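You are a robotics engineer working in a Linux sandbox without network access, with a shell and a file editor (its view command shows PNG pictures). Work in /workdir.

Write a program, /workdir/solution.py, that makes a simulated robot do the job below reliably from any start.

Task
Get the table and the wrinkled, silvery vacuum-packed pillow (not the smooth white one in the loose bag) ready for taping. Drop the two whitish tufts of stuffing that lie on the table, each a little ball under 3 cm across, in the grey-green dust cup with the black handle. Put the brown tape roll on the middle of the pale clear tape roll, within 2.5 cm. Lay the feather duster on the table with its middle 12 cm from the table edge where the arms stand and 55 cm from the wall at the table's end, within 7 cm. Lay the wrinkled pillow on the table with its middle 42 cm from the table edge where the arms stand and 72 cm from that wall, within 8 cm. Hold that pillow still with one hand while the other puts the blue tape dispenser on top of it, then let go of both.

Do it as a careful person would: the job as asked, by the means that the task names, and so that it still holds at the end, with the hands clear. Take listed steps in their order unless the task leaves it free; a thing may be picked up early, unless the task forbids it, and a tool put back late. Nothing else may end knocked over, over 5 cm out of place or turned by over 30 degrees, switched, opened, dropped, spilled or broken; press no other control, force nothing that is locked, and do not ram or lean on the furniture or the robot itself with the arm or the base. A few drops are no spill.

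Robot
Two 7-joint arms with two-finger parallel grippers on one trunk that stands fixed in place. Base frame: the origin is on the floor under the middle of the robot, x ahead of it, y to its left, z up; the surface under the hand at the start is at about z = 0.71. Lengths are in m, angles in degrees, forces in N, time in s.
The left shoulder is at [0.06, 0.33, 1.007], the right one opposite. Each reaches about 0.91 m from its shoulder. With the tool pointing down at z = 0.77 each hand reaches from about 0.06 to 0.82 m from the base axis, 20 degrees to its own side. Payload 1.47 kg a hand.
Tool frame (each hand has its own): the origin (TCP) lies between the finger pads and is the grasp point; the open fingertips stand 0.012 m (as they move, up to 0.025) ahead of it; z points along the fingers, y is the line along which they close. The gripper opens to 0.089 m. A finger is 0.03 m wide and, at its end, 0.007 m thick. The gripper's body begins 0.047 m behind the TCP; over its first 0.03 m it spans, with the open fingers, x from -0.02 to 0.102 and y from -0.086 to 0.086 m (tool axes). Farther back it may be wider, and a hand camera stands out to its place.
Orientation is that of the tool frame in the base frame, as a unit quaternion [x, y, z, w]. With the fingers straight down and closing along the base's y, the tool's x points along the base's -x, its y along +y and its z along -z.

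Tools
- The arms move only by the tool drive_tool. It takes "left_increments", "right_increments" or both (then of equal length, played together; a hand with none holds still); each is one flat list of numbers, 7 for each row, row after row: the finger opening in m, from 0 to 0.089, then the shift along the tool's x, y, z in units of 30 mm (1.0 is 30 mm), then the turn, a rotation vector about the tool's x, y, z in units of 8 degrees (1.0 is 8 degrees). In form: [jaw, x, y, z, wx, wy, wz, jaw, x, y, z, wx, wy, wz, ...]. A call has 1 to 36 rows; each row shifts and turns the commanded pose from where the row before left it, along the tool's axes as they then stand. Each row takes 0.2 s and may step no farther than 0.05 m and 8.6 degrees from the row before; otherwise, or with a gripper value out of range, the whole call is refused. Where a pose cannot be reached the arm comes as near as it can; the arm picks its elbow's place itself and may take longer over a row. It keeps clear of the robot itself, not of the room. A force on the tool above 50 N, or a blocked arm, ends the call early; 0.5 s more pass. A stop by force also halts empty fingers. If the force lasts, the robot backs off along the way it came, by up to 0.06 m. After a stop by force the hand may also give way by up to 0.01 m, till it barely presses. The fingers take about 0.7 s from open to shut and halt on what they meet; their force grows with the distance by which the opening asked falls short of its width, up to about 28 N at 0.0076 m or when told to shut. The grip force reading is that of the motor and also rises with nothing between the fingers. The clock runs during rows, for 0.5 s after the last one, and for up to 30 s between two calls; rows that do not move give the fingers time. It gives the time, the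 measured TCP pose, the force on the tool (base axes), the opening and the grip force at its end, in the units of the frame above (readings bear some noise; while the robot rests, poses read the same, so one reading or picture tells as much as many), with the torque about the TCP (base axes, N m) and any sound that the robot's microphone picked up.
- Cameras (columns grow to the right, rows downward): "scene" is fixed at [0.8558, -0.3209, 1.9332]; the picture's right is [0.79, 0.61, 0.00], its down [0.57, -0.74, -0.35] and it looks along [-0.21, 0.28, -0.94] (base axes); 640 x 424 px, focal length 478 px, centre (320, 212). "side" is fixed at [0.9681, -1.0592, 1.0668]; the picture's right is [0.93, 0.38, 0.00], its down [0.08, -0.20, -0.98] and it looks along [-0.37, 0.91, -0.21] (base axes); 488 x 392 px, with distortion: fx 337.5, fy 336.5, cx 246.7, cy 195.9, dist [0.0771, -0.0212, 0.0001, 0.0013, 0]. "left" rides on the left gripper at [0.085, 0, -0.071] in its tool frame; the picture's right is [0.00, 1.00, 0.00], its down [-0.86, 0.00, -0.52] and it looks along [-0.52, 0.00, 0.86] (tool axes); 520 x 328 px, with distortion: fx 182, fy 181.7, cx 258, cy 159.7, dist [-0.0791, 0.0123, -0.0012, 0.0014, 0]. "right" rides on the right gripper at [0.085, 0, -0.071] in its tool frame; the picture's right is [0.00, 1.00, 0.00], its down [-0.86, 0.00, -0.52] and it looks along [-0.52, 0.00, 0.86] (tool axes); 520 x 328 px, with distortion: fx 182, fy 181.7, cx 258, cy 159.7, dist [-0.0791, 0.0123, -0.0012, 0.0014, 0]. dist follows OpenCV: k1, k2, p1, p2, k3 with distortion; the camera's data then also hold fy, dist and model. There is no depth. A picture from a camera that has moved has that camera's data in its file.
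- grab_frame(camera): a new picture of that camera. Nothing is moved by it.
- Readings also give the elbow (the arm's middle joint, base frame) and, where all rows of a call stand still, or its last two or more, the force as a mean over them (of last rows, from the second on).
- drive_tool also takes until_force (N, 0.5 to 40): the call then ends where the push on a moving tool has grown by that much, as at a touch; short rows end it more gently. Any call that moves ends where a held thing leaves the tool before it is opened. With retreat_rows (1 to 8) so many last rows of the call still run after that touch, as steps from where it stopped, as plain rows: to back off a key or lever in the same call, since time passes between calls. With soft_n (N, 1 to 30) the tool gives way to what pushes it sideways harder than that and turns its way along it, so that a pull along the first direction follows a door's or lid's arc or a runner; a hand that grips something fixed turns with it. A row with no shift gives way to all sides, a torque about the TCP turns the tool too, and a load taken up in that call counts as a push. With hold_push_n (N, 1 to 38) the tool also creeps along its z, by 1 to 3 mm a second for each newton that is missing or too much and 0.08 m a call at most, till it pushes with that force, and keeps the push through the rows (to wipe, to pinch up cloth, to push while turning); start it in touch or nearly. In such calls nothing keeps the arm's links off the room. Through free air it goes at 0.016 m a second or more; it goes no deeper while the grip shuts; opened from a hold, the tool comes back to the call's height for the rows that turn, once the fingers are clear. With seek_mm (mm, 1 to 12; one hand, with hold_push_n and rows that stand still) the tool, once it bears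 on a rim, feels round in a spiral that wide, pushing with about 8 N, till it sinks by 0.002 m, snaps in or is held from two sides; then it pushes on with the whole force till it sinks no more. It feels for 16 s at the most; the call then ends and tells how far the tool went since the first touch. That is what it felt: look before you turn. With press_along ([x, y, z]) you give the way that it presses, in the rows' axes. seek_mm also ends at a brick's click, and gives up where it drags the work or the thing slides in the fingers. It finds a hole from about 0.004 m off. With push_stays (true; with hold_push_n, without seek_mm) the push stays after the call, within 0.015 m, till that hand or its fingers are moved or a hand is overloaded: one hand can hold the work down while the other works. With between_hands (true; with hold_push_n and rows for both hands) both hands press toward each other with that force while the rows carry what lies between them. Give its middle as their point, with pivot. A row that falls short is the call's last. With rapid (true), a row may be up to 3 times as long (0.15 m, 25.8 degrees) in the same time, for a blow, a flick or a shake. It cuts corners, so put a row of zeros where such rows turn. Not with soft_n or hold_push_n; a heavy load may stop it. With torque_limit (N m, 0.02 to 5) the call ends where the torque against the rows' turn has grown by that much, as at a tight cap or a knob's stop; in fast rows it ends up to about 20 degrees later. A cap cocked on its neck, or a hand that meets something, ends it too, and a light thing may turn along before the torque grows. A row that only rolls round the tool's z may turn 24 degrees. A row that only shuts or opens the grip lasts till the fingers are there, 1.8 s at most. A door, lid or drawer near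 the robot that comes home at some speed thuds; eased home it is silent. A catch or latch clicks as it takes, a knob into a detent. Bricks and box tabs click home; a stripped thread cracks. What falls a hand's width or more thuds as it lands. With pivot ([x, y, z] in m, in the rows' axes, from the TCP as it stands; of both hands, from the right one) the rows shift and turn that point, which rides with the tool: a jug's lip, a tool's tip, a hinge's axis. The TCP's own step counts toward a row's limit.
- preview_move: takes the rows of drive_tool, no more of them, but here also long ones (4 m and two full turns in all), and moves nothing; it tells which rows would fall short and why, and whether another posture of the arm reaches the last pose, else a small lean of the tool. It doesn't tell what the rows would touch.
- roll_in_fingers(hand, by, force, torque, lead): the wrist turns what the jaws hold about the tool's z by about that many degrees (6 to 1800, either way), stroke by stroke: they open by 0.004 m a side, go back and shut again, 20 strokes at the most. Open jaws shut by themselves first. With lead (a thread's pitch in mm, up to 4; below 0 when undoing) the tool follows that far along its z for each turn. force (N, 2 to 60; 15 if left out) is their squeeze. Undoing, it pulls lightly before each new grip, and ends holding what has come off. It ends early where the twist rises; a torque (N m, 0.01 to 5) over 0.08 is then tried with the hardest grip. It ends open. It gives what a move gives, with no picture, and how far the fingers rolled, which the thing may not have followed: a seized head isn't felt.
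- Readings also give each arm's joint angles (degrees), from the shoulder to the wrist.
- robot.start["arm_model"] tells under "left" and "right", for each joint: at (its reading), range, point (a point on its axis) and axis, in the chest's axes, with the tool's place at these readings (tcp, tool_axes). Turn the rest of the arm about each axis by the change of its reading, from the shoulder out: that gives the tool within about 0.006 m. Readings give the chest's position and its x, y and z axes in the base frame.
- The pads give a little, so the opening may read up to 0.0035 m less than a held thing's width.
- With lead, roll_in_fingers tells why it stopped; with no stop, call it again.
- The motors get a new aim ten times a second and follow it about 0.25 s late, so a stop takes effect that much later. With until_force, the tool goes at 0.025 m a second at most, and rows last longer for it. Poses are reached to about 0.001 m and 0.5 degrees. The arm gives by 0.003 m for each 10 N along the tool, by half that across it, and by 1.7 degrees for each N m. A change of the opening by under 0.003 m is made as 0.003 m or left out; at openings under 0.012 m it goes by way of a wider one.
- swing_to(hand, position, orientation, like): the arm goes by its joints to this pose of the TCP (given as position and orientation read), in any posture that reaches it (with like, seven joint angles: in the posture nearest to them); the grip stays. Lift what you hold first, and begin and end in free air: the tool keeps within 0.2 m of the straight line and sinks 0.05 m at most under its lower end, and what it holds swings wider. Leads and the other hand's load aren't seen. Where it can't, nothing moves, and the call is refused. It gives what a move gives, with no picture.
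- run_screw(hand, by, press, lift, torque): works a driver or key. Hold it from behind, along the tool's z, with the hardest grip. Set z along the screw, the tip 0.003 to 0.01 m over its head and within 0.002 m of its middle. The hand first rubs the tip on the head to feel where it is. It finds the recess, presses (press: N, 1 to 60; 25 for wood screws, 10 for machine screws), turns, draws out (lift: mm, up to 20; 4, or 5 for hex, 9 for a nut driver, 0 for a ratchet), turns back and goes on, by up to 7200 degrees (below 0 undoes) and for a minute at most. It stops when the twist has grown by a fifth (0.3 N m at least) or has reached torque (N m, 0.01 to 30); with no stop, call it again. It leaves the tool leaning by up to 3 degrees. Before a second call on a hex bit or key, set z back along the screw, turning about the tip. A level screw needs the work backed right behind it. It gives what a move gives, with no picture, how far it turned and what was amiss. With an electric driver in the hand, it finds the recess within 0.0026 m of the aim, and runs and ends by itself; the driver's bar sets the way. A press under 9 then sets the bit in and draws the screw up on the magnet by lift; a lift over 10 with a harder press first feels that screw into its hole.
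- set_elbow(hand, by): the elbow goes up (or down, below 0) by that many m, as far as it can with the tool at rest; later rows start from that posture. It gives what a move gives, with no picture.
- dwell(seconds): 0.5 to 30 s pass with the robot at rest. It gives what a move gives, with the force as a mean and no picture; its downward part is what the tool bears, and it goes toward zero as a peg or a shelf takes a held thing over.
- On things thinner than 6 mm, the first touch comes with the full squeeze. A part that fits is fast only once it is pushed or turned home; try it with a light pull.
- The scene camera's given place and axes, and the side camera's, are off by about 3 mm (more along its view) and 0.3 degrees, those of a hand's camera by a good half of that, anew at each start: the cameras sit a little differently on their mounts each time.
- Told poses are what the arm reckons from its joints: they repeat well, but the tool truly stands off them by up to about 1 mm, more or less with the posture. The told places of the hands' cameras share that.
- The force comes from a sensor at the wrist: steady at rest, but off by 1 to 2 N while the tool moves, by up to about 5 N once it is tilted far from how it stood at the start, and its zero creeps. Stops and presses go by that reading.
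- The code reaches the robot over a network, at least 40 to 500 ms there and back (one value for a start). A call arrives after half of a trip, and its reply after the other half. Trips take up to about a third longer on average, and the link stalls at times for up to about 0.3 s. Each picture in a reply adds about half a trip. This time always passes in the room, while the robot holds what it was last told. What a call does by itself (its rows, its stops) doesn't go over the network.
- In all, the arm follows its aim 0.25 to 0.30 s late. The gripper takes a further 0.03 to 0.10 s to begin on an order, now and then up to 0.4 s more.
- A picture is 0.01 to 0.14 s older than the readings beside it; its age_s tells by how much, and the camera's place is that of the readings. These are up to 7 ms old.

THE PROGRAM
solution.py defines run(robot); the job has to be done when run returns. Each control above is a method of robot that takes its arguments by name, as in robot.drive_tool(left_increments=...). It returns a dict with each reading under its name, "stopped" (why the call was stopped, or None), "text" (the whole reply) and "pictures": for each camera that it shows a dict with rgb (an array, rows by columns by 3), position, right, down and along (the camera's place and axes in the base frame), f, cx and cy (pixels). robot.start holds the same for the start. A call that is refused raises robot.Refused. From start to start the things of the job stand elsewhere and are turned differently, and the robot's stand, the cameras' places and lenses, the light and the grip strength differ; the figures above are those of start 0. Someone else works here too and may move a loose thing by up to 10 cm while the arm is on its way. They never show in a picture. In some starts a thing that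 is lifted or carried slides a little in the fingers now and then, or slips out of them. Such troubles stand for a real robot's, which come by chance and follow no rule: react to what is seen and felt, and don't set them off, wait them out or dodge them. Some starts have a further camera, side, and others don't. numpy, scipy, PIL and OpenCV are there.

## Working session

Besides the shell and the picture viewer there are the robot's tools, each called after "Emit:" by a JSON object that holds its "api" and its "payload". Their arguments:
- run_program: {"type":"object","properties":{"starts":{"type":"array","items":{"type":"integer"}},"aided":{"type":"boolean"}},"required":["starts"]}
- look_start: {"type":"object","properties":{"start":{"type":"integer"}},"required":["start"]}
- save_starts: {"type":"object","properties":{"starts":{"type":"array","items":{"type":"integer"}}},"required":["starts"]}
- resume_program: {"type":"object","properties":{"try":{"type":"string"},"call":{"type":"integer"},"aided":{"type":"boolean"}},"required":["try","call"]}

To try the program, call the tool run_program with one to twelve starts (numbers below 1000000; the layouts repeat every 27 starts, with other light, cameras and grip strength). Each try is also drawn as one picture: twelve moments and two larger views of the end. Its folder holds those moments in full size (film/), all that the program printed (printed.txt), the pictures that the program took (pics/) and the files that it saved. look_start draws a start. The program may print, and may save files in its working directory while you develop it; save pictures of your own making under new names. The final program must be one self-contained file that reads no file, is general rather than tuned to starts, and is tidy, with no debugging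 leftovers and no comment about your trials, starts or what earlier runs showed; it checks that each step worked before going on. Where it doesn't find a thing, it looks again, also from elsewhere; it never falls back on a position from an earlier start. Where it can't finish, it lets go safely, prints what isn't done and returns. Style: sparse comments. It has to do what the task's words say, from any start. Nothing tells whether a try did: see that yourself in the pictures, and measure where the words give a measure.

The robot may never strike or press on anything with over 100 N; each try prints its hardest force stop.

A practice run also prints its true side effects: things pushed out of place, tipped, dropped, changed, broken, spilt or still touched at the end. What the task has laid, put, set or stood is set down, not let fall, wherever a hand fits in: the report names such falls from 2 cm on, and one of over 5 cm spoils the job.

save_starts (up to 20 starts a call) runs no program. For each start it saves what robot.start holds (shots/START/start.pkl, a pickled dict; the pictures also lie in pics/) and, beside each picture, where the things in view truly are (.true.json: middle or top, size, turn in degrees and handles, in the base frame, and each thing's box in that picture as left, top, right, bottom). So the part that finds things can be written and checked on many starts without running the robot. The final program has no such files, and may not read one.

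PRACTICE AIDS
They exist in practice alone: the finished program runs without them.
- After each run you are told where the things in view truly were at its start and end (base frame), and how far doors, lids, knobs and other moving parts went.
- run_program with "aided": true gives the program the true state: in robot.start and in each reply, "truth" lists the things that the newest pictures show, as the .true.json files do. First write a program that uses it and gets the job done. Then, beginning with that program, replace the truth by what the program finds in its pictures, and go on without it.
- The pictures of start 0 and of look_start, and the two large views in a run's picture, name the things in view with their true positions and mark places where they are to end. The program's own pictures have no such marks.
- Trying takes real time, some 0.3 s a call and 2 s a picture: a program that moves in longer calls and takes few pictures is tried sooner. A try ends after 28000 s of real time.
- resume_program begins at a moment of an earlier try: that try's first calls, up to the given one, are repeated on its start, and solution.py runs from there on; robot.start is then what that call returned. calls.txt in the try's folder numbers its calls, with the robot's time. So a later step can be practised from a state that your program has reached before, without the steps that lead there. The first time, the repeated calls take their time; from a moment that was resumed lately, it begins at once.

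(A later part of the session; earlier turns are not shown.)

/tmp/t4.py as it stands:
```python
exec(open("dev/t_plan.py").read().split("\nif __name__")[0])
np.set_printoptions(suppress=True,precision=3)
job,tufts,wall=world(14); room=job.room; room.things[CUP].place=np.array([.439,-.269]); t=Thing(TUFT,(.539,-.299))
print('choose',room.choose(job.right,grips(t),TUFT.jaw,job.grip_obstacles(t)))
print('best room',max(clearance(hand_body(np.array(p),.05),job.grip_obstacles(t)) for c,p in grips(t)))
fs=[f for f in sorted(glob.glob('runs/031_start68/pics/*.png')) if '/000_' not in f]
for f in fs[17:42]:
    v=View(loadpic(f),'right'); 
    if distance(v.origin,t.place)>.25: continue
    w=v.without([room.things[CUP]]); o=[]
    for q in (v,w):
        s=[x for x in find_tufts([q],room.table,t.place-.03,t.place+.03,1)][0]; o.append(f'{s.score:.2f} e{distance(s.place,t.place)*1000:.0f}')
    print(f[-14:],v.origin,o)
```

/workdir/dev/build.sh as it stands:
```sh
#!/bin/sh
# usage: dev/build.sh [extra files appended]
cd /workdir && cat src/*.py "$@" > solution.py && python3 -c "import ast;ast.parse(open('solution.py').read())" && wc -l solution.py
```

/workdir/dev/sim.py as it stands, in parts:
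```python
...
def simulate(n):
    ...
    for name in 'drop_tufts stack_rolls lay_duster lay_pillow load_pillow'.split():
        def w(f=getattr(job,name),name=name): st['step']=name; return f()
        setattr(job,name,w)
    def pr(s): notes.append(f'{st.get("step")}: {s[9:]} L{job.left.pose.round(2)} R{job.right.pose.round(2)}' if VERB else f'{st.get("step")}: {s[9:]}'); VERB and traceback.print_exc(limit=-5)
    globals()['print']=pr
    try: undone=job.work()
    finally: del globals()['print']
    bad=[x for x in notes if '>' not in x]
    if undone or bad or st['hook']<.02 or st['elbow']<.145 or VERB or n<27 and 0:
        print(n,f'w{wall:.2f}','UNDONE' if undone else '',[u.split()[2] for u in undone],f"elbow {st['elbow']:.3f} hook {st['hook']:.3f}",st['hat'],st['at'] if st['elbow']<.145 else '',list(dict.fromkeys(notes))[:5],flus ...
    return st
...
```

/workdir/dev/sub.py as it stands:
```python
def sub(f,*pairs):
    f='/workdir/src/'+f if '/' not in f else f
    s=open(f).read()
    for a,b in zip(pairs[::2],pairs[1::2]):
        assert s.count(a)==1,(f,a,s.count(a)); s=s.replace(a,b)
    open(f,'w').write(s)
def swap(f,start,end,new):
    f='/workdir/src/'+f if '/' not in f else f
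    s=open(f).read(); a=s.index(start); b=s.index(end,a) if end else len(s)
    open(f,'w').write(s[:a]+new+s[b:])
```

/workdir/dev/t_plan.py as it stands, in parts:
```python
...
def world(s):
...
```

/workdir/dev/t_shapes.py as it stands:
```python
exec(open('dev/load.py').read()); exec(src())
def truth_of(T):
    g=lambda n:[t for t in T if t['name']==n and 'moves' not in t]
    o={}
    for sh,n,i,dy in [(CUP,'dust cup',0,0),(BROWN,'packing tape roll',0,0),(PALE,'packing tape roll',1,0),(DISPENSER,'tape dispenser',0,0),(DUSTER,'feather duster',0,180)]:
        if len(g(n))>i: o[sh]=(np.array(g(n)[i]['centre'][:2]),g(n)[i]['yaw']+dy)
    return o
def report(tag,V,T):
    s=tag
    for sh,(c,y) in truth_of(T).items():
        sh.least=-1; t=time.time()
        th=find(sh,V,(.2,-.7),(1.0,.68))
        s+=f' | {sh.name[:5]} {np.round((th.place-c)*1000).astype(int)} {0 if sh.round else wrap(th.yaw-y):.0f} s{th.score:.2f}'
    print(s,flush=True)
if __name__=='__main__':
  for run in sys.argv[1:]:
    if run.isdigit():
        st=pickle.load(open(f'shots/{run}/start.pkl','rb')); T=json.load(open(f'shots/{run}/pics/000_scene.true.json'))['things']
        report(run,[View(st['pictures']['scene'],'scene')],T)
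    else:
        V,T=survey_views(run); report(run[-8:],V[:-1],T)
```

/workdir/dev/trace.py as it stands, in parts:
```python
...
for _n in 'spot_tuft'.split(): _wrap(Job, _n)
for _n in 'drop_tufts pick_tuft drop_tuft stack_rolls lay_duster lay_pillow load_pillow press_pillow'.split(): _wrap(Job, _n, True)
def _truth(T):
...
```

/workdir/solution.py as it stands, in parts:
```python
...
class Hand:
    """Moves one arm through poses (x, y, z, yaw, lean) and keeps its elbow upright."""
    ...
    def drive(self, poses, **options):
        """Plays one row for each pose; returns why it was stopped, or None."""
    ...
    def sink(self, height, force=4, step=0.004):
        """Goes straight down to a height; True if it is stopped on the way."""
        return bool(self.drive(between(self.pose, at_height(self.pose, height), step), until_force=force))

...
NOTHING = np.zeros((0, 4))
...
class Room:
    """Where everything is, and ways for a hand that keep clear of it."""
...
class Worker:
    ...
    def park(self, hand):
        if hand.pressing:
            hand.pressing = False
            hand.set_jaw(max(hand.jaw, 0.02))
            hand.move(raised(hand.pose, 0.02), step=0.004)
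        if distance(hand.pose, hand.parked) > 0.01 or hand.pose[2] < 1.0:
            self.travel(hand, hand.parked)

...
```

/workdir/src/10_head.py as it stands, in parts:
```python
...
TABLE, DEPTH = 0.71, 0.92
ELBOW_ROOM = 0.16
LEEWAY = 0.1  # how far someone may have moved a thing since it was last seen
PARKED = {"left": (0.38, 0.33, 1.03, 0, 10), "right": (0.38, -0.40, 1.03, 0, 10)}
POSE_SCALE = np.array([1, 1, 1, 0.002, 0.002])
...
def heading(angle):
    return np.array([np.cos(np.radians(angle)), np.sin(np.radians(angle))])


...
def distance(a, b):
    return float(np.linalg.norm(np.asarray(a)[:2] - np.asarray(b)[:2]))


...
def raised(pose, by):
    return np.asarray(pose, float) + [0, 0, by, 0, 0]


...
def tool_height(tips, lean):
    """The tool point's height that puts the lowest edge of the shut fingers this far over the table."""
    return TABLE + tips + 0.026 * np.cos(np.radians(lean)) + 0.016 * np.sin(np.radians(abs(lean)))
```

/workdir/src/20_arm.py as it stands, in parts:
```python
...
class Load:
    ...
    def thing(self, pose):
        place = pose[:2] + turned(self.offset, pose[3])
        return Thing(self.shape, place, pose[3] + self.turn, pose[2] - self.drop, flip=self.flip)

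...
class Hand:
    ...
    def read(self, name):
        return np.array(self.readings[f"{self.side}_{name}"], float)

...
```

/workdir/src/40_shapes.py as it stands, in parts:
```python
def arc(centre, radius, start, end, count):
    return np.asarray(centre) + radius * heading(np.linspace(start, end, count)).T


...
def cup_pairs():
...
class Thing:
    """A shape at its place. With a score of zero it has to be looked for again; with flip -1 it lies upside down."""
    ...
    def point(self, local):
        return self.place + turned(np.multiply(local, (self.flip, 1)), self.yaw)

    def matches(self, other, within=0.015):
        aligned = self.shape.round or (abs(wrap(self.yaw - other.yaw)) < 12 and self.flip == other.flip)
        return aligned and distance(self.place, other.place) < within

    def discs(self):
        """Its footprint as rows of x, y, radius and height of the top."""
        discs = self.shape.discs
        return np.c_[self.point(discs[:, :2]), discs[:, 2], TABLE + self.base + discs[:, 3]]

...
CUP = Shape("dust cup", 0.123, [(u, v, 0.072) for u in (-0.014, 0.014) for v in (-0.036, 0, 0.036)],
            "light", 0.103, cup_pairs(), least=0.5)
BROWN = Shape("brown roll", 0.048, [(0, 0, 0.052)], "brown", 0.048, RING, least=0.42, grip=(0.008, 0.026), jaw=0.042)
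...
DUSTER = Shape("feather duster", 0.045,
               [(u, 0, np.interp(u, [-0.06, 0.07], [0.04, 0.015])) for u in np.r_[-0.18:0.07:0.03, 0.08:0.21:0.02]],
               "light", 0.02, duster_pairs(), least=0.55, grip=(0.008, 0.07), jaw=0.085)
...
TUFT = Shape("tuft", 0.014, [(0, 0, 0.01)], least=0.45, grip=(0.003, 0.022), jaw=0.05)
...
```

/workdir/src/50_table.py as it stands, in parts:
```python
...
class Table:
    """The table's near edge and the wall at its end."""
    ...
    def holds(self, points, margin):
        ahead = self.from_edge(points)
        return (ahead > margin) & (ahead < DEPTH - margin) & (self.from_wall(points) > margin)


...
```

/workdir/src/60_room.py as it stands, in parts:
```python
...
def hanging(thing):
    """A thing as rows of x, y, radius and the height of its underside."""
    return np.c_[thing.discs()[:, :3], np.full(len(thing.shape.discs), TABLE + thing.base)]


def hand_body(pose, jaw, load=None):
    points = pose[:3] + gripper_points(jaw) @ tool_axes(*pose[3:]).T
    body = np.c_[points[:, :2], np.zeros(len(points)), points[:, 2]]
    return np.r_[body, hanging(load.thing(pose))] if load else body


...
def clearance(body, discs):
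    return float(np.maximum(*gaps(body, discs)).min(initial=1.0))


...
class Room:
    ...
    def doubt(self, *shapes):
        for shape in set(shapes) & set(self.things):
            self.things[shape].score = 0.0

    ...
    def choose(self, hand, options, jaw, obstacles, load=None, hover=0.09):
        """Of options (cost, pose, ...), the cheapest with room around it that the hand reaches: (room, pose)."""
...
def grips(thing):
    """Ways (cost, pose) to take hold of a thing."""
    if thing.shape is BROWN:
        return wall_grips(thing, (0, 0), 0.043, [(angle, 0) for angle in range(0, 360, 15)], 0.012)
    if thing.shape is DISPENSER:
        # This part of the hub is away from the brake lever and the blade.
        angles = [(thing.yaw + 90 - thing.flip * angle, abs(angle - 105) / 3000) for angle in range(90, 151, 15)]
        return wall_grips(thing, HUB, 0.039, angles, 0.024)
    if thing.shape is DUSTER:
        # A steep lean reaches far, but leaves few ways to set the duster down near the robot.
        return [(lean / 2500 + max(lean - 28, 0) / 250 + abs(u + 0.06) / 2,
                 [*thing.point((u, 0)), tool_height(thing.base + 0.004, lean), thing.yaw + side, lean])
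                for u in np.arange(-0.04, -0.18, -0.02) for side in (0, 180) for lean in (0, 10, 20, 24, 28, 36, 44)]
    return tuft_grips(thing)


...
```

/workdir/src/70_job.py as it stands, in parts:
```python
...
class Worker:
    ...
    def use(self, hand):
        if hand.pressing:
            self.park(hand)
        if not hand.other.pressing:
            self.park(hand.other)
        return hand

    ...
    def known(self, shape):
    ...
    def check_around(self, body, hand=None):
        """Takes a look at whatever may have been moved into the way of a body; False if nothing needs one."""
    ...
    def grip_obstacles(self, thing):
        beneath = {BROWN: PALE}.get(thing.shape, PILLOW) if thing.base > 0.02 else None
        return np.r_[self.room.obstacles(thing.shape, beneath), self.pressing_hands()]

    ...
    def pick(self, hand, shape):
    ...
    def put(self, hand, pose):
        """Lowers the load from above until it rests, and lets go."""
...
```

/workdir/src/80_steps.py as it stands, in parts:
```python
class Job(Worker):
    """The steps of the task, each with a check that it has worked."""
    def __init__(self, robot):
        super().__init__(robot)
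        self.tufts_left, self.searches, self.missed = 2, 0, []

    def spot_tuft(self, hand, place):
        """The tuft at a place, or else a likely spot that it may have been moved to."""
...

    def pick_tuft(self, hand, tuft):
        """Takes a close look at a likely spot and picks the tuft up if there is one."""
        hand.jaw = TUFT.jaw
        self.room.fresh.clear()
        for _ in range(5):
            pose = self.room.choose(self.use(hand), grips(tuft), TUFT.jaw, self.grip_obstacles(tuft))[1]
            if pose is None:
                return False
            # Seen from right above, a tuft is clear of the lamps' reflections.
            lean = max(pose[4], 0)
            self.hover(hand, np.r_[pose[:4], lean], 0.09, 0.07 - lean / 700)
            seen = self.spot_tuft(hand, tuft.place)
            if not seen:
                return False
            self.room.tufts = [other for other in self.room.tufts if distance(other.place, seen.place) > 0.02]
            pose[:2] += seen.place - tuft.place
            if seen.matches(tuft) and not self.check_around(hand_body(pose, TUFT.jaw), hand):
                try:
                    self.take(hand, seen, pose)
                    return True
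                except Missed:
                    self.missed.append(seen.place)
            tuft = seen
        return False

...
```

```bash
cd /workdir && sed -n 1,62p src/50_table.py; python3 /tmp/t4.py; python3 - <<'E'
exec(open("dev/t_plan.py").read().split("\nif __name__")[0])
g=[]
for s in range(27):
    job,tufts,wall=world(s)
    if CUP in job.room.things: g.append([round(clearance(hanging(t),job.room.things[CUP].discs()),3) for t in tufts]+[job.room.things[CUP].place.round(2).tolist()])
print(g)
job,tufts,wall=world(14); room=job.room; cup=room.things[CUP]; cup.place=np.array([.42,-.3])
for ang in range(0,360,45):
    o=[]
    for gap in (.008,.014,.02,.026,.032,.04):
        r=.08
        while clearance(hanging(Thing(TUFT,cup.place+r*heading(ang))),cup.discs())<gap: r+=.0005
        t=Thing(TUFT,cup.place+r*heading(ang)); rm,p=room.choose(job.right,grips(t),TUFT.jaw,job.grip_obstacles(t))
        o.append('  --  ' if p is None else f'{rm*1000:2.0f}/{p[4]:3.0f}')
    print(ang,o)
E
```

```text
def best_line(level, seen, grid, axis):
    """The long line, about square to a base axis, across which the level rises most: (unit normal, offset)."""
    level = np.where(seen, level, np.nan)
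    steps = np.clip(np.roll(level, -2, axis) - np.roll(level, 2, axis), -1, 1)[2:-2, 2:-2]
    points, steps = grid.xy[2:-2, 2:-2][np.isfinite(steps)], steps[np.isfinite(steps)]
    lines = []
    for angle in 90 * axis + np.arange(-8, 8.1, 0.5):
        offsets = points @ heading(angle)
        bins = np.rint((offsets - offsets.min()) / grid.cell).astype(int)
        means = np.bincount(bins, steps) / np.maximum(np.bincount(bins), 0.5 / grid.cell)
        lines.append((means.max(), angle, offsets.min() + means.argmax() * grid.cell))
    step, angle, offset = max(lines)
    if step < 0.25:
        raise Failed("the table's edge or the wall was not seen")
    return heading(angle), offset


class Table:
    """The table's near edge and the wall at its end."""

    def __init__(self, views):
        grid = Grid((0.0, -0.6), (0.4, 0.5), 0.003)
        light, seen = grid.fuse(views, "light", 0.0)
        level = np.clip(light, -3, -1) / 2 - grid.fuse(views, "brown", 0.0)[0]
        self.outward, self.edge = best_line(level, seen, grid, 0)
        grid = Grid((self.edge + 0.02, 0.4), (1.05, 1.0), 0.003)
        self.wallward, self.wall = best_line(*grid.fuse(views, "light", 0.0), grid, 1)

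    def from_edge(self, points):
        return np.asarray(points)[..., :2] @ self.outward - self.edge

    def from_wall(self, points):
        return self.wall - np.asarray(points)[..., :2] @ self.wallward

    def spot(self, from_edge, from_wall):
        return np.linalg.solve([self.outward, self.wallward], [self.edge + from_edge, self.wall - from_wall])

    def holds(self, points, margin):
        ahead = self.from_edge(points)
        return (ahead > margin) & (ahead < DEPTH - margin) & (self.from_wall(points) > margin)


def agreement(views, grid, height, table):
    """How well the fine texture of each camera's views agrees on a level at that height."""
    points, products, pairs = grid.at(height), 0.0, 0.0
    for camera in {view.camera for view in views}:
        total = squares = weights = weight_squares = np.float32(0)
        for view in (view for view in views if view.camera == camera):
            values, seen = view.sample(view.channel("grain"), points)
            stretch = np.float32(height / (view.origin[2] - TABLE - height))
            beyond = points + stretch * (points - np.float32(view.origin))
            weight = seen * table.holds(beyond, 0.01) * grid.steepness(view, 0.65)
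            total, squares = total + weight * values, squares + (weight * values) ** 2
            weights, weight_squares = weights + weight, weight_squares + weight ** 2
        products, pairs = products + total ** 2 - squares, pairs + weights ** 2 - weight_squares
    return grid.blur(products, 0.009) / (grid.blur(pairs, 0.009) + 0.01)


def find_pillow(views, table, low, high, riders=()):
    """The large, finely wrinkled plateau that the views agree on, with what lies on it; or None."""
choose (-1.0, None)
best room -0.00749041042967076
/061_right.png [ 0.553 -0.3    0.952] ['0.90 e1', '0.90 e2']
/063_right.png [ 0.454 -0.267  1.033] ['0.07 e18', '0.00 e36']
/070_right.png [ 0.462 -0.267  1.033] ['0.08 e12', '0.00 e36']
/086_right.png [ 0.562 -0.327  0.976] ['1.01 e1', '0.92 e3']
/095_right.png [ 0.56  -0.322  0.976] ['1.03 e2', '0.99 e3']
/102_right.png [ 0.743 -0.319  0.897] ['0.40 e3', '0.18 e7']
/129_right.png [ 0.479 -0.151  1.003] ['0.04 e22', '0.00 e36']
/132_right.png [ 0.481 -0.362  1.003] ['0.56 e1', '0.06 e21']
/140_right.png [ 0.681 -0.361  1.004] ['0.95 e3', '0.25 e7']
/143_right.png [ 0.681 -0.154  1.003] ['0.18 e15', '0.11 e16']
[[0.093, 0.19, [0.35, -0.45]], [0.243, 0.423, [0.27, -0.54]], [0.357, 0.34, [0.32, -0.5]], [0.106, 0.123, [0.4, -0.37]], [0.106, 0.086, [0.38, -0.44]], [0.267, 0.105, [0.43, -0.4]], [0.078, 0.134, [0.39, -0.39]], [0.244, 0.074, [0.42, -0.44]], [0.103, 0.11, [0.38, -0.44]], [0.237, 0.07, [0.39, -0.46]], [0.241, 0.212, [0.35, -0.45]], [0.025, 0.278, [0.36, -0.26]], [0.161, 0.137, [0.4, -0.38]], [0.065, 0.051, [0.32, -0.28]], [0.147, 0.029, [0.41, -0.31]], [0.352, 0.106, [0.38, -0.48]], [0.12, 0.038, [0.31, -0.36]], [0.292, 0.104, [0.39, -0.48]], [0.093, 0.251, [0.41, -0.49]], [0.162, 0.034, [0.38, -0.44]], [0.454, 0.384, [0.27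, -0.56]], [0.192, 0.137, [0.38, -0.33]], [0.122, 0.143, [0.39, -0.41]], [0.117, 0.172, [0.43, -0.35]], [0.148, 0.071, [0.4, -0.42]], [0.067, 0.121, [0.38, -0.32]], [0.204, 0.095, [0.36, -0.41]]]
0 ['  --  ', '  --  ', ' 2/-10', ' 5/  0', '11/  0', '19/  0']
45 ['  --  ', ' 0/-20', ' 1/  0', ' 7/  0', '13/  0', '21/  0']
90 ['  --  ', ' 1/-20', ' 0/  0', ' 6/  0', '12/  0', '20/  0']
135 ['  --  ', ' 2/-20', ' 4/-20', '10/-20', '16/-20', '24/-20']
180 ['  --  ', '  --  ', '  --  ', '  --  ', '  --  ', '  --  ']
225 ['  --  ', ' 0/-20', ' 6/-20', '12/-20', '18/-20', '26/-20']
270 ['  --  ', ' 1/-20', ' 0/  0', ' 6/  0', '12/  0', '20/  0']
315 ['  --  ', ' 2/-20', ' 1/  0', ' 7/  0', '13/  0', '21/  0']
```

```bash
cd /workdir && python3 - <<'E'
exec(open('dev/sub.py').read())
sub('10_head.py','ELBOW_ROOM = 0.16\n','ELBOW_ROOM = 0.2  # from the wall, for the forearm\'s housing and a hook that sticks out there\n')
sub('40_shapes.py','"light", 0.103, cup_pairs(), least=0.5)','"light", 0.103, cup_pairs(), least=0.5, grip=(0.005, 0.02), jaw=0.04)')
sub('60_room.py','''    if thing.shape is DUSTER:
        # A steep''','''    if thing.shape is CUP:
        return [(abs(lean) / 1500, [*thing.point((0, -0.03)), tool_height(0.1, lean), thing.yaw + side, lean])
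                for side in (-90, 90) for lean in (0, 10, -10, 20)]
    if thing.shape is DUSTER:
        # A steep''')
sub('80_steps.py','''        self.tufts_left, self.searches, self.missed = 2, 0, []
''','''        self.tufts_left, self.searches, self.missed = 2, 0, []
        self.cup_shift = np.zeros(2)
''','''    def pick_tuft(self, hand, tuft):''','''    def shift_cup(self, hand, tuft):
        """Sets the dust cup a little aside by its handle; False if that makes no room at the tuft."""
        room, cup = self.room, self.known(CUP)
        if distance(cup.place, tuft.place) > 0.2:
            return False
        others, ways = room.obstacles(CUP), []
        for shift in arc(-self.cup_shift, 0.035, 0, 330, 12):
            moved = Thing(CUP, cup.place + shift, cup.yaw)
            if room.table.holds(moved.discs(), 0.06).all() and clearance(hanging(moved), others) > 0.005:
                obstacles = np.r_[room.obstacles(CUP, TUFT), moved.discs()]
                ways.append((room.choose(hand, grips(tuft), TUFT.jaw, obstacles)[0], shift))
        space, shift = max(ways, key=lambda way: way[0], default=(0, None))
        if space < 0.005:
            return False
        self.pick(hand, CUP)
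        self.cup_shift += shift
        self.put(hand, raised(hand.pose, -hand.load.thing(hand.pose).base) + [*shift, 0, 0, 0])
        room.doubt(CUP)
        return True

    def pick_tuft(self, hand, tuft):''','''        hand.jaw = TUFT.jaw
        self.room.fresh.clear()
        for _ in range(5):
            pose = self.room.choose(self.use(hand), grips(tuft), TUFT.jaw, self.grip_obstacles(tuft))[1]
            if pose is None:
                return False
''','''        self.room.fresh.clear()
        for _ in range(7):
            cup = self.known(CUP)
            space, pose = self.room.choose(self.use(hand), grips(tuft), TUFT.jaw, self.grip_obstacles(tuft))
            if space < 0.003 and self.shift_cup(hand, tuft):
                continue
            if pose is None:
                return False
            hand.jaw = TUFT.jaw
''','''            if not seen:
                return False
            self.room.tufts =''','''            if not seen:
                # The cup may have been moved in front of it.
                self.check_around(hand_body(pose, TUFT.jaw), hand)
                if self.known(CUP).matches(cup):
                    return False
                continue
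            self.room.tufts =''')
sub('dev/trace.py',"'drop_tufts pick_tuft drop_tuft","'drop_tufts shift_cup pick_tuft drop_tuft")
E
dev/build.sh dev/trace.py
(timeout 560 python3 dev/sim.py 0 14 > /tmp/a.txt 2>&1 &  timeout 560 python3 dev/sim.py 14 27 > /tmp/b.txt 2>&1; wait); cat /tmp/a.txt /tmp/b.txt
```

```text
1723 solution.py
0 w0.60  [] elbow 0.193 hook 0.018 ('load_pillow', array([ 0.36,  0.21,  1.  ,  3.41, 10.  ]))  []
4 w0.60  [] elbow 0.195 hook 0.019 ('load_pillow', array([ 0.36,  0.21,  1.  ,  3.43, 10.  ]))  []
5 w0.60  [] elbow 0.189 hook 0.007 ('load_pillow', array([ 0.36,  0.21,  1.  ,  3.42, 10.  ]))  []
8 w0.60  [] elbow 0.192 hook 0.016 ('load_pillow', array([ 0.37,  0.19,  1.  ,  4.01, 10.  ]))  []
10 w0.60  [] elbow 0.193 hook 0.019 ('load_pillow', array([ 0.36,  0.21,  1.  ,  3.42, 10.  ]))  []
13 w0.60  [] elbow 0.195 hook 0.018 ('load_pillow', array([ 0.36,  0.21,  1.  ,  3.43, 10.  ]))  []
hook 0.007 elbow 0.189 swings 30.0 looks 42.0 {'tuft': array([0.174, 0.174]), 'roll': array([0.085, 0.091]), 'dispenser': array([0.121, 0.127]), 'duster': array([0.121, 0.148])}
15 w0.60  [] elbow 0.193 hook 0.019 ('load_pillow', array([ 0.36,  0.21,  1.  ,  3.42, 10.  ]))  []
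17 w0.60  [] elbow 0.179 hook 0.018 ('load_pillow', array([  0.27,   0.17,   0.89,  24.55, -10.  ]))  []
18 w0.60  [] elbow 0.195 hook 0.019 ('load_pillow', array([ 0.36,  0.21,  1.  ,  3.42, 10.  ]))  []
19 w0.60  [] elbow 0.193 hook 0.019 ('load_pillow', array([ 0.36,  0.21,  1.  ,  3.42, 10.  ]))  []
24 w0.60  [] elbow 0.195 hook 0.019 ('load_pillow', array([ 0.36,  0.21,  1.  ,  3.43, 10.  ]))  []
26 w0.60  [] elbow 0.193 hook 0.019 ('load_pillow', array([ 0.36,  0.21,  1.  ,  3.42, 10.  ]))  []
hook 0.018 elbow 0.179 swings 37.0 looks 43.0 {'tuft': array([0.174, 0.174]), 'roll': array([0.085, 0.091]), 'duster': array([0.121, 0.121]), 'dispenser': array([0.121, 0.124])}
```

```bash
cd /workdir && python3 - <<'E'
exec(open('dev/sub.py').read())
sub('10_head.py','"left": (0.38, 0.33, 1.03, 0, 10)','"left": (0.44, 0.33, 1.03, 0, 10)')
sub('dev/sim.py',"st['hook']<.02","st['hook']<.025")
E
dev/build.sh dev/trace.py; grep -n "" runs/031_start68/calls.txt | sed -n '48,72p' | awk '{printf "%s %s %s| ", $1,$2,substr($4,1,2)} END {print ""}'
(timeout 560 python3 dev/sim.py 0 14 > /tmp/a.txt 2>&1 &  timeout 560 python3 dev/sim.py 14 27 > /tmp/b.txt 2>&1; wait); cat /tmp/a.txt /tmp/b.txt
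```

```text
1723 solution.py
48:48 59.3 dr| 49:49 67.2 sw| 50:50 69.8 dr| 51:51 69.9 gr| 52:52 71.7 dr| 53:53 71.8 gr| 54:54 73.1 sw| 55:55 75.1 dr| 56:56 75.2 gr| 57:57 78.3 dr| 58:58 78.4 gr| 59:59 80.7 dr| 60:60 80.8 gr| 61:61 83.3 dr| 62:62 91.2 dr| 63:63 92.0 dr| 64:64 93.6 dr| 65:65 95.2 dr| 66:66 96.8 dr| 67:67 98.0 sw| 68:68 99.2 dr| 69:69 103.7 dr| 70:70 103.8 gr| 71:71 104.9 dr| 72:72 109.7 dr| 
8 w0.60  [] elbow 0.196 hook 0.019 ('load_pillow', array([  0.4 ,   0.21,   0.95, -36.67,  10.  ]))  []
10 w0.60  [] elbow 0.189 hook 0.018 ('load_pillow', array([ 0.4 ,  0.24,  0.95,  4.51, 10.  ]))  []
hook 0.018 elbow 0.189 swings 28.0 looks 42.0 {'tuft': array([0.174, 0.174]), 'roll': array([0.085, 0.091]), 'dispenser': array([0.121, 0.127]), 'duster': array([0.121, 0.148])}
15 w0.60  [] elbow 0.189 hook 0.022 ('load_pillow', array([  0.41,   0.22,   0.95, -38.55,  10.  ]))  []
17 w0.60  [] elbow 0.186 hook 0.008 ('load_pillow', array([  0.25,   0.2 ,   0.88,  25.91, -12.5 ]))  []
18 w0.60  [] elbow 0.192 hook 0.023 ('lay_duster', array([  0.3 ,   0.23,   0.95, -71.54,  10.  ]))  []
hook 0.008 elbow 0.186 swings 34.0 looks 43.0 {'tuft': array([0.174, 0.174]), 'roll': array([0.085, 0.091]), 'duster': array([0.121, 0.121]), 'dispenser': array([0.121, 0.124])}
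```

Emit:
{"api": "resume_program", "payload": {"try": "031_start68", "call": 53, "aided": true}}

```text
start 68: the program ran to its end; ended at 692 s after 416 calls; force stops 1, the hardest at 50 N; side effects: dust cup was pushed out of place; picture: runs/036_start68/film.png
truly, at the start (base frame, m): stuffing tuft middle [0.403, -0.047, 0.715], turned 96.0 degrees; dust cup middle [0.412, -0.313, 0.771], turned -6.0 degrees; stuffing tuft middle [0.539, -0.299, 0.715], turned 73.0 degrees; packing tape roll middle [0.455, 0.532, 0.734], turned 102.0 degrees; packing tape roll middle [0.268, 0.504, 0.734], turned -84.0 degrees; feather duster middle [0.93, 0.486, 0.727], turned -170.0 degrees; packing table back strip top [0.315, -0.15, 0.71], turned 90.0 degrees; vacuum-packed pillow middle [0.82, 0.041, 0.74]; packing table middle [0.64, -0.107, 0.355], turned 90.0 degrees; tape dispenser middle [0.564, 0.387, 0.74], turned -75.0 degrees; packing tape roll middle [0.533, 0.377, 0.74], turned to 0.0 degrees (shut 0.0, open 360.0); tape brake middle [0.519, 0.414, 0.74], turned to -0.0 degrees (shut 0.0, open 2.0); shipping label middle [0.5, 0.24, 0.71], turned -98.0 degrees
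truly, at the end (base frame, m): stuffing tuft middle [0.432, -0.314, 0.719], turned 31.0 degrees; dust cup middle [0.412, -0.254, 0.771], turned -4.0 degrees; stuffing tuft middle [0.468, -0.289, 0.719], turned -90.0 degrees; packing tape roll middle [0.268, 0.504, 0.782], turned 105.0 degrees; packing tape roll middle [0.268, 0.504, 0.734], turned -84.0 degrees; feather duster middle [0.302, 0.14, 0.727], turned 80.0 degrees; packing table back strip top [0.315, -0.15, 0.71], turned 90.0 degrees; vacuum-packed pillow middle [0.614, -0.028, 0.74]; packing table middle [0.64, -0.107, 0.355], turned 90.0 degrees; tape dispenser middle [0.611, 0.0, 0.802], turned -160.0 degrees; shipping label middle [0.5, 0.24, 0.71], turned -98.0 degrees; packing tape roll middle [0.598, 0.03, 0.803], turned to 11.4 degrees (shut 0.0, open 360.0); tape brake middle [0.633, 0.047, 0.804], turned to -0.0 degrees (shut 0.0, open 2.0)
truly, parts that move: packing tape roll turns from 0 (shut) to 360 (open) degrees: 0 at the start, 0 to 0 on the way, 0 at the end; tape brake turns from 0 (shut) to 2 (open) degrees: -0 at the start, -0 to -0 on the way, -0 at the end; packing tape roll turns from 0 (shut) to 360 (open) degrees: 0.3 at the start, 0.3 to 0.3 on the way, 0.3 at the end; packing tape roll turns from 0 (shut) to 360 (open) degrees: 0.3 at the start, 0.3 to 0.3 on the way, 0.3 at the end; packing tape roll turns from 0 (shut) to 360 (open) degrees: 8.6 at the start, 8.6 to 8.6 on the way, 8.6 at the end; packing tape roll turns from 0 (shut) to 360 (open) degrees: 11.3 at the start, 11.3 to 11.3 on the way, 11.3 at the end; packing tape roll turns from 0 (shut) to 360 (open) degrees: 11.4 at the start, 11.4 to 11.4 on the way, 11.4 at the end; packing tape roll turns from 0 (shut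) to 360 (open) degrees: 11.4 at the start, 11.4 to 11.4 on the way, 11.4 at the end
```

```bash
cd /workdir && cat runs/036_start68/printed.txt; awk '/stack_rolls/{exit} {print}' runs/036_start68/log.txt | cut -c1-230
```

```text
  73.2 #1 set_jaw R 0.020 -> 0.020 z0.9499 F0.0 w0.0197
  77.5 #3 set_jaw L 0.020 -> 0.020 z1.0303 F0.1 w0.0197
  78.5 #4 > sweep 
 126.9 #48 sweep  -> .
 126.9 #48 survey <cup 0.440,-0.276 y-4 b0.000 s0.64 e7> <brown 0.459,0.527 y0 b0.000 s0.83 e6> <dispenser 0.565,0.388 y-71 b0.000 s0.91 e1> <pale 0.272,0.500 y0 b0.000 s0.77 e6> <duster 0.932,0.479 y10 b0.000 s0.94 e7> <pillow 0.
 126.9 #48 tufts (<tuft 0.406,-0.044 y0 b0.000 s0.69 e4> <tuft 0.445,-0.585 y0 b0.000 s0.39 e301> <tuft 0.490,-0.607 y0 b0.000 s0.29 e312> <tuft 0.200,-0.193 y0 b0.000 s0.29 e250> <tuft 0.461,-0.681 y0 b0.000 s0.28 e390>)
 126.9 #48 > drop_tufts 
 126.9 #48  > pick_tuft R <tuft 0.406,-0.044 y0 b0.000 s0.69 e4>
 144.2 #53   spot_tuft R [0.406 -0.044] -> <tuft 0.405,-0.045 y0 b0.000 s0.83 e3>
 144.2 #53   check_around . R -> False
 144.2 #53   > take R <tuft 0.405,-0.045 y0 b0.000 s0.83 e3> [0.405 -0.045 0.737 15 0.000]
 155.4 #56    sink R 0.737 -> False z0.7370 F0.1 w0.0496
 157.1 #57    set_jaw R 0.028 -> 0.028 z0.7370 F0.1 w0.0275
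 158.6 #58    sink R 0.732 1.500 0.001 -> True z0.7351 F0.6 w0.0275
 160.0 #59    set_jaw R 0.000 -> 0.009 z0.7351 F0.2 w0.0095
 162.3 #61  pick_tuft  -> True
 162.3 #61  > drop_tuft R
 166.8 #63   observe R dust cup -> <cup 0.436,-0.273 y-2 b0.000 s0.92 e5> held <tuft 0.476,-0.326 y-19 b0.171 s1.00 e2>
 172.8 #65   sink R 0.826 -> False z0.8260 F0.2 w0.0095
 175.6 #67   set_jaw R 0.032 -> 0.032 z0.8260 F0.2 w0.0316
 177.5 #68   set_jaw R 0.000 -> 0.000 z0.8260 F0.3 w0.0000
 179.3 #70   observe R dust cup -> <cup 0.435,-0.272 y-4 b0.000 s0.92 e5>
 179.3 #70  > pick_tuft R <tuft 0.445,-0.585 y0 b0.000 s0.39 e257>
 183.6 #72   spot_tuft R [0.445 -0.585] -> None
 188.3 #75   check_around . R -> True
 188.3 #75  pick_tuft  -> False
 188.3 #75  > pick_tuft R <tuft 0.490,-0.607 y0 b0.000 s0.29 e280>
 188.3 #75   > shift_cup R <tuft 0.490,-0.607 y0 b0.000 s0.29 e280>
 188.3 #75   shift_cup  -> False
 188.3 #75  pick_tuft  -> False
 188.3 #75  > pick_tuft R <tuft 0.200,-0.193 y0 b0.000 s0.29 e290>
 199.5 #84   spot_tuft R [0.200 -0.193] -> None
 205.7 #88   check_around . R -> True
 205.7 #88  pick_tuft  -> False
 205.7 #88  > pick_tuft R <tuft 0.461,-0.681 y0 b0.000 s0.28 e352>
 205.7 #88   > shift_cup R <tuft 0.461,-0.681 y0 b0.000 s0.28 e352>
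 205.7 #88   shift_cup  -> False
 205.7 #88  pick_tuft  -> False
 205.7 #88 > drop_tufts 
 252.7 #130  > pick_tuft R <tuft 0.200,-0.188 y0 b0.000 s0.46 e294>
 262.3 #134   spot_tuft R [0.200 -0.188] -> None
 266.3 #136   check_around . R -> True
 266.3 #136  pick_tuft  -> False
 266.3 #136  > pick_tuft R <tuft 0.445,-0.575 y0 b0.000 s0.45 e246>
 273.1 #141   spot_tuft R [0.445 -0.575] -> None
 276.0 #143   check_around . R -> True
 276.0 #143  pick_tuft  -> False
 276.0 #143  > pick_tuft R <tuft 0.230,-0.524 y0 b0.000 s0.39 e299>
 281.9 #147   spot_tuft R [0.230 -0.524] -> None
 281.9 #147   check_around . R -> False
 281.9 #147  pick_tuft  -> False
 281.9 #147  > pick_tuft R <tuft 0.465,-0.560 y0 b0.000 s0.36 e232>
 287.0 #150   spot_tuft R [0.465 -0.560] -> None
 290.7 #152   check_around . R -> True
 290.7 #152  pick_tuft  -> False
 290.7 #152 > drop_tufts 
 333.1 #188  > pick_tuft R <tuft 0.657,-0.642 y0 b0.000 s0.45 e363>
 333.1 #188   > shift_cup R <tuft 0.657,-0.642 y0 b0.000 s0.45 e363>
 333.1 #188   shift_cup  -> False
 333.1 #188  pick_tuft  -> False
 333.1 #188  > pick_tuft R <tuft 0.544,-0.302 y0 b0.000 s0.33 e7>
 333.1 #188   > shift_cup R <tuft 0.544,-0.302 y0 b0.000 s0.33 e7>
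 333.1 #188    > pick R dust cup
 340.0 #190     observe R dust cup -> <cup 0.443,-0.273 y-4 b0.000 s0.88 e6>
 340.0 #190     check_around . R -> False
 340.0 #190     > take R <cup 0.443,-0.273 y-4 b0.000 s0.88 e6> [0.441 -0.303 0.836 86 0.000]
 345.1 #192      sink R 0.836 -> False z0.8360 F0.1 w0.0394
 346.9 #193      set_jaw R 0.000 -> 0.011 z0.8360 F0.1 w0.0109
 348.1 #194    > put R [0.411 -0.285 0.836 86 0.000]
 349.9 #196     sink R 0.856 -> False z0.8560 F-1.9 w0.0109
 353.9 #198      sink R 0.822 2.500 0.003 -> True z0.8360 F-1.7 w0.0109
 355.1 #199     land R 0.822 2.500 -> True z0.8360 F-0.2 w0.0109
 356.9 #200     set_jaw R 0.040 -> 0.040 z0.8360 F0.1 w0.0401
 360.0 #201   shift_cup  -> True
 363.5 #205   locate dust cup -> <cup 0.413,-0.257 y-1 b0.000 s0.82 e3>
 367.4 #207   spot_tuft R [0.544 -0.302] -> <tuft 0.539,-0.300 y0 b0.000 s1.02 e1>
 367.4 #207   check_around . R -> False
 367.4 #207   > take R <tuft 0.539,-0.300 y0 b0.000 s1.02 e1> [0.539 -0.300 0.737 -15 0.000]
 378.6 #210    sink R 0.737 -> False z0.7370 F0.0 w0.0500
 380.5 #211    set_jaw R 0.028 -> 0.028 z0.7370 F0.0 w0.0279
 381.5 #212    sink R 0.732 1.500 0.001 -> True z0.7367 F0.4 w0.0279
 381.5 #213     STOP drive_tool stopped in row 4 (right hand): the force on the tool passed its limit at 50 N (the readings are from after the stop); the commanded pose is now the me left_position=[0.44, 0.33, 1.03] left_orientati
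 384.3 #214    set_jaw R 0.000 -> 0.005 z0.7369 F1.7 w0.0054
 385.5 #215  pick_tuft  -> True
 385.5 #215  > drop_tuft R
 388.5 #217   observe R dust cup -> <cup 0.409,-0.257 y0 b0.000 s0.95 e4> held <tuft 0.452,-0.305 y14 b0.169 s1.00 e1>
 394.6 #219   sink R 0.826 -> False z0.8260 F-0.3 w0.0051
 397.4 #221   set_jaw R 0.032 -> 0.032 z0.8260 F-0.1 w0.0320
 399.3 #222   set_jaw R 0.000 -> 0.000 z0.8260 F-0.1 w0.0000
 401.1 #224   observe R dust cup -> <cup 0.408,-0.257 y-1 b0.000 s0.90 e4>
```

View /workdir/runs/036_start68/film.png

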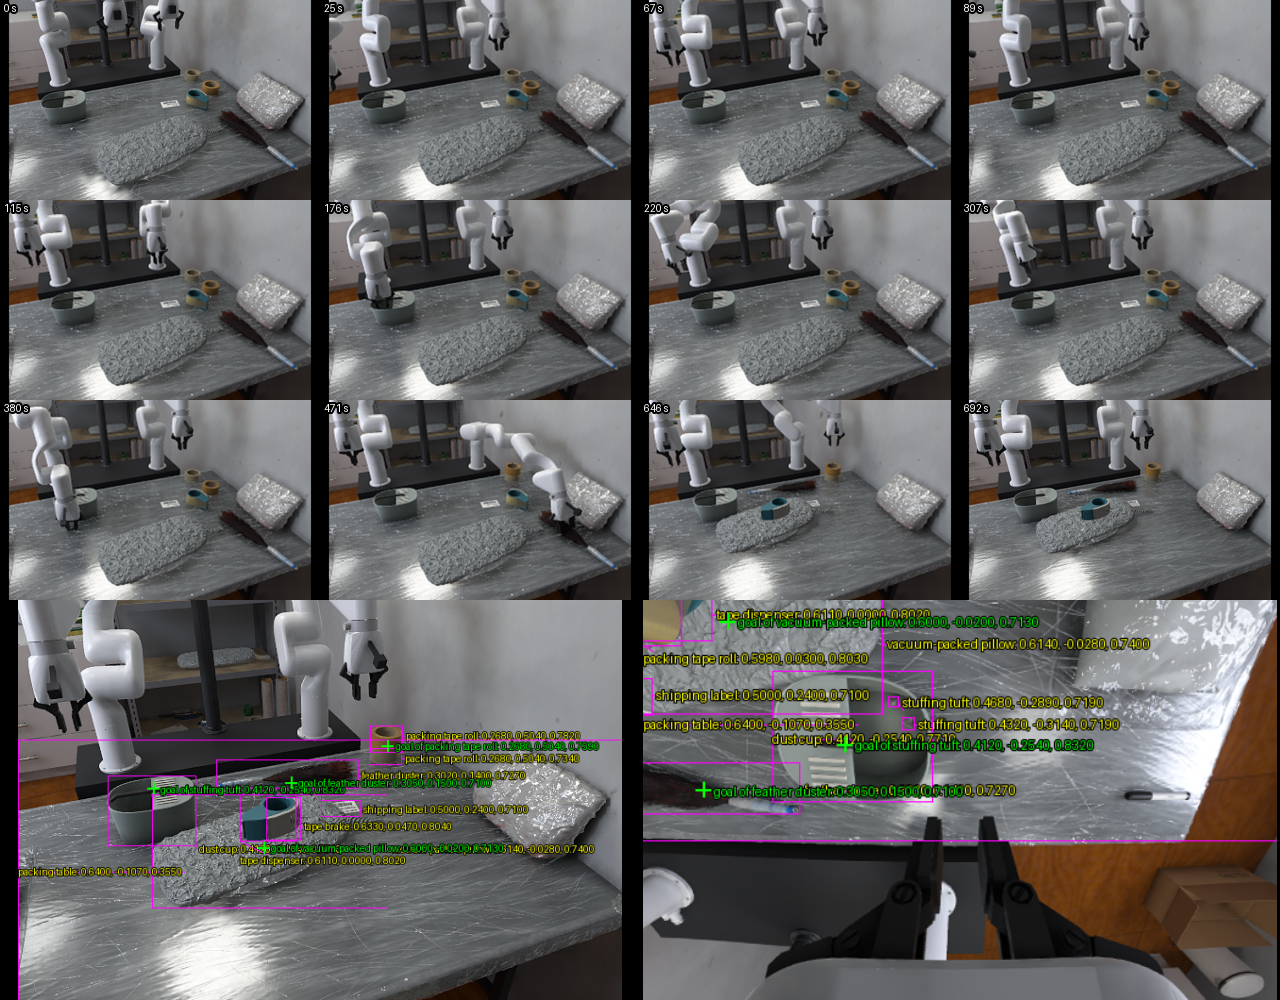

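```bash
cd /workdir
for d in runs/028_* runs/030_* runs/032_* runs/036_*; do echo -n "${d#runs/}: "; grep -A2 "1.500 0.001" $d/log.txt | grep -v "^--" | awk '/sink/{printf "[%s %s %s", $(NF-3),$(NF-2),$(NF-1)} /STOP/{printf " STOP"} /set_jaw R 0.000/{printf " -> %s %s] ", $(NF-1),$NF}'; echo; done; grep -h "take R <tuft" runs/030_*/log.txt runs/028_*/log.txt | awk '{print $NF}' | sort | uniq -c
```

```text
028_start43: [True z0.7352 F0.6 -> F0.4 w0.0075] [True z0.7372 F0.2 -> F0.1 w0.0081] 
028_start45: [True z0.7357 F-0.3 -> F-0.2 w0.0060] [True z0.7357 F0.0 -> F-0.2 w0.0065] 
028_start52: [True z0.7351 F0.0 -> F0.8 w0.0073] [True z0.7372 F0.4 -> F2.7 w0.0065] 
028_start57: [True z0.7349 F0.2 -> F-0.2 w0.0067] [True z0.7370 F-0.3 -> F-0.4 w0.0060] 
028_start58: [True z0.7344 F0.4 -> F0.2 w0.0067] [True z0.7370 F0.2 -> F0.2 w0.0058] 
028_start66: [True z0.7356 F0.3 -> F0.7 w0.0080] [True z0.7356 F0.2 -> F0.4 w0.0058] 
030_start59: [True z0.7345 F0.3 -> F0.9 w0.0081] [True z0.7349 F0.0 -> F-0.3 w0.0077] 
030_start60: [True z0.7349 F0.5 -> F0.3 w0.0056] [True z0.7351 F0.8 -> F2.2 w0.0059] 
030_start61: [True z0.7348 F0.2 -> F-0.1 w0.0072] [True z0.7350 F0.4 -> F1.4 w0.0081] 
030_start62: [True z0.7363 F0.7 -> F0.5 w0.0060] [True z0.7347 F0.5 -> F0.3 w0.0072] 
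030_start63: [True z0.7351 F0.2 -> F0.7 w0.0059] [True z0.7350 F0.0 -> F0.0 w0.0051] 
030_start64: [True z0.7353 F0.5 -> F-0.1 w0.0055] [True z0.7350 F1.2 -> F-0.1 w0.0061] 
030_start65: [True z0.7363 F0.4 -> F2.4 w0.0055] [True z0.7349 F0.6 -> F1.7 w0.0053] 
030_start69: [True z0.7353 F0.9 -> F1.0 w0.0097] [True z0.7353 F1.1 -> F1.1 w0.0073] 
030_start71: [True z0.7350 F0.4 -> F0.1 w0.0061] [True z0.7349 F0.2 -> F0.0 w0.0075] 
030_start73: [True z0.7350 F0.4 -> F0.1 w0.0071] [True z0.7364 F0.6 -> F0.4 w0.0067] 
030_start74: [True z0.7352 F0.6 -> F0.3 w0.0070] [True z0.7353 F0.5 -> F0.6 w0.0055] 
030_start76: [True z0.7349 F0.8 -> F1.0 w0.0060] [True z0.7351 F-0.2 -> F-0.1 w0.0073] 
032_start80: [True z0.7346 F0.4 -> F3.0 w0.0051] [True z0.7350 F0.2 -> F0.2 w0.0080] 
036_start68: [True z0.7351 F0.6 -> F0.2 w0.0095] [True z0.7367 F0.4 STOP -> F1.7 w0.0054] 
      4 -10]
     32 0.000]
```

```bash
cd /workdir && sed -n '262,268p' runs/036_start68/calls.txt; cat src/*.py > solution.py; cat >> solution.py <<'E'

def run(robot):
    R = dict(robot.start); h = Hand(robot, 'right', R); h.jaw = 0.028
    print('at', h.pose, h.upward_force)
    for k in range(2):
        print(h.sink(0.732, 1.5, 0.001), h.pose[2], h.upward_force)
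    h.jaw = 0.0
    print(h.drive([h.pose] * 4), h.width, h.upward_force)
E
```

```text
262 377.8 s drive_tool
263 378.6 s drive_tool
264 380.5 s drive_tool
265 381.5 s drive_tool
266 382.9 s drive_tool
267 384.3 s drive_tool
268 385.5 s drive_tool
```

Emit:
{"api": "resume_program", "payload": {"try": "036_start68", "call": 265, "aided": true}}

```text
start 68: the program ran to its end; ended at 386 s after 3 calls; force stops 0; side effects: dust cup was pushed out of place; fluff is still touched; picture: runs/037_start68/film.png
truly, at the start (base frame, m): stuffing tuft middle [0.403, -0.047, 0.715], turned 96.0 degrees; dust cup middle [0.412, -0.313, 0.771], turned -6.0 degrees; stuffing tuft middle [0.539, -0.299, 0.715], turned 73.0 degrees; packing tape roll middle [0.455, 0.532, 0.734], turned 102.0 degrees; packing tape roll middle [0.268, 0.504, 0.734], turned -84.0 degrees; feather duster middle [0.93, 0.486, 0.727], turned -170.0 degrees; packing table back strip top [0.315, -0.15, 0.71], turned 90.0 degrees; vacuum-packed pillow middle [0.82, 0.041, 0.74]; packing table middle [0.64, -0.107, 0.355], turned 90.0 degrees; tape dispenser middle [0.564, 0.387, 0.74], turned -75.0 degrees; packing tape roll middle [0.533, 0.377, 0.74], turned to 0.0 degrees (shut 0.0, open 360.0); tape brake middle [0.519, 0.414, 0.74], turned to -0.0 degrees (shut 0.0, open 2.0); shipping label middle [0.5, 0.24, 0.71], turned -98.0 degrees
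truly, at the end (base frame, m): stuffing tuft middle [0.433, -0.313, 0.719], turned 31.0 degrees; dust cup middle [0.413, -0.254, 0.771], turned -4.0 degrees; stuffing tuft middle [0.54, -0.299, 0.718], turned 35.0 degrees; packing tape roll middle [0.455, 0.532, 0.734], turned 102.0 degrees; packing tape roll middle [0.268, 0.504, 0.734], turned -84.0 degrees; feather duster middle [0.93, 0.486, 0.727], turned -170.0 degrees; packing table back strip top [0.315, -0.15, 0.71], turned 90.0 degrees; vacuum-packed pillow middle [0.82, 0.041, 0.74]; packing table middle [0.64, -0.107, 0.355], turned 90.0 degrees; tape dispenser middle [0.564, 0.387, 0.74], turned -75.0 degrees; packing tape roll middle [0.533, 0.377, 0.74], turned to 0.0 degrees (shut 0.0, open 360.0); tape brake middle [0.519, 0.414, 0.74], turned to -0.0 degrees (shut 0.0, open 2.0); shipping label middle [0.5, 0.24, 0.71], turned -98.0 degrees
truly, parts that move: packing tape roll turns from 0 (shut) to 360 (open) degrees: 0 at the start, 0 to 0 on the way, 0 at the end; tape brake turns from 0 (shut) to 2 (open) degrees: -0 at the start, -0 to -0 on the way, -0 at the end
at [  0.5399      -0.2993       0.7366     -15.06024052   0.2122693 ] 0.4
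True 0.7365 0.7
True 0.7363 0.8
None 0.0061 0.5
```

```bash
cd /workdir && grep -n -A12 "def without" src/30_view.py; grep -n -A14 "def hide" src/30_view.py; sed -n '/^def find_tufts/,$p' src/50_table.py | head -30; cat src/*.py > solution.py; cat >> solution.py <<'E'

def run(robot):
    job = Job(robot); h = job.right
    tb = Table.__new__(Table); tb.outward, tb.edge, tb.wallward, tb.wall = np.array([1., 0]), .182, np.array([0, 1.]), .7
    job.room = Room(tb, NOTHING, {CUP: Thing(CUP, (.412, -.254), -4)})
    h.table = job.left.table = tb
    job.pick(h, CUP)
    job.put(h, raised(h.pose, -h.load.thing(h.pose).base) + [.03, -.0175, 0, 0, 0])
    job.park(h)
E
```

```text
85:    def without(self, things):
86-        """A copy in which these things are masked too."""
87-        view = copy.copy(self)
88-        view.free = self.free.copy()
89-        for thing in things:
90-            view.hide(thing.hull())
91-        return view
92-
93-    def sample(self, image, points):
94-        """The image's values at a grid of points, and which of them are in sight."""
95-        u, v = self.project(points)
96-        seen = cv2.remap(self.free, u, v, cv2.INTER_NEAREST, borderValue=0) > 0
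97-        return cv2.remap(image, u, v, cv2.INTER_LINEAR, borderMode=cv2.BORDER_REPLICATE), seen
76:    def hide(self, points, margin=3):
77-        """Masks the convex hull of the points."""
78-        points = np.asarray(points, float)
79-        points = points[(points - self.origin) @ self.axes[2] > 0.005]
80-        if len(points) > 2:
81-            hull = cv2.convexHull(np.stack(self.project(points), axis=-1).astype(np.int32))
82-            cv2.fillConvexPoly(self.free, hull, 0)
83-            cv2.polylines(self.free, [hull], True, 0, 2 * margin)
84-
85-    def without(self, things):
86-        """A copy in which these things are masked too."""
87-        view = copy.copy(self)
88-        view.free = self.free.copy()
89-        for thing in things:
90-            view.hide(thing.hull())
def find_tufts(views, table, low, high, count):
    """The small spots that are brighter and creamier than the table on all sides, best first."""
    grid = Grid(low, high, 0.0015)
    points = grid.at(0.006)
    total = weights = np.zeros(grid.xy.shape[:2], np.float32)
    for view in views:
        light, seen = view.sample(view.channel("light"), points)
        light = grid.blur(cv2.medianBlur(light, 5), 0.0015)
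        tint = grid.blur(view.sample(view.channel("tint"), points)[0], 0.003)
        ring = ring_around(light, grid, 0.012)
        # A glint, unlike a tuft, has a bright halo.
        halo = np.maximum(ring[6] - ring_around(light, grid, 0.022).mean(0), 0)
        signs = grid.blur(light, 0.002) - ring[-2] - 2 * halo, tint - ring_around(tint, grid, 0.014)[6]
        # Against the lamp's glare a tuft does not stand out, so such views have no say there.
        weight = cv2.erode(np.uint8(seen), grid.disc(0.024), borderValue=0) * grid.steepness(view, 0.5)
        weight *= np.clip(1 - ring.mean(0), 0.02, 1)
        total, weights = total + weight * np.clip(signs, -0.3, 1.2).mean(0), weights + weight
    scores = total / (weights + 0.15) * table.holds(grid.xy, 0.015)
    tufts = []
    for value, row, column in grid.peaks(scores, 0.018, count):
        mass = np.maximum(scores - 0.4 * value, 1e-9) * (grid.distance(grid.xy[row, column]) < 0.011)
        tufts.append(Thing(TUFT, np.tensordot(mass, grid.xy, 2) / mass.sum(), score=value))
    return tufts
```

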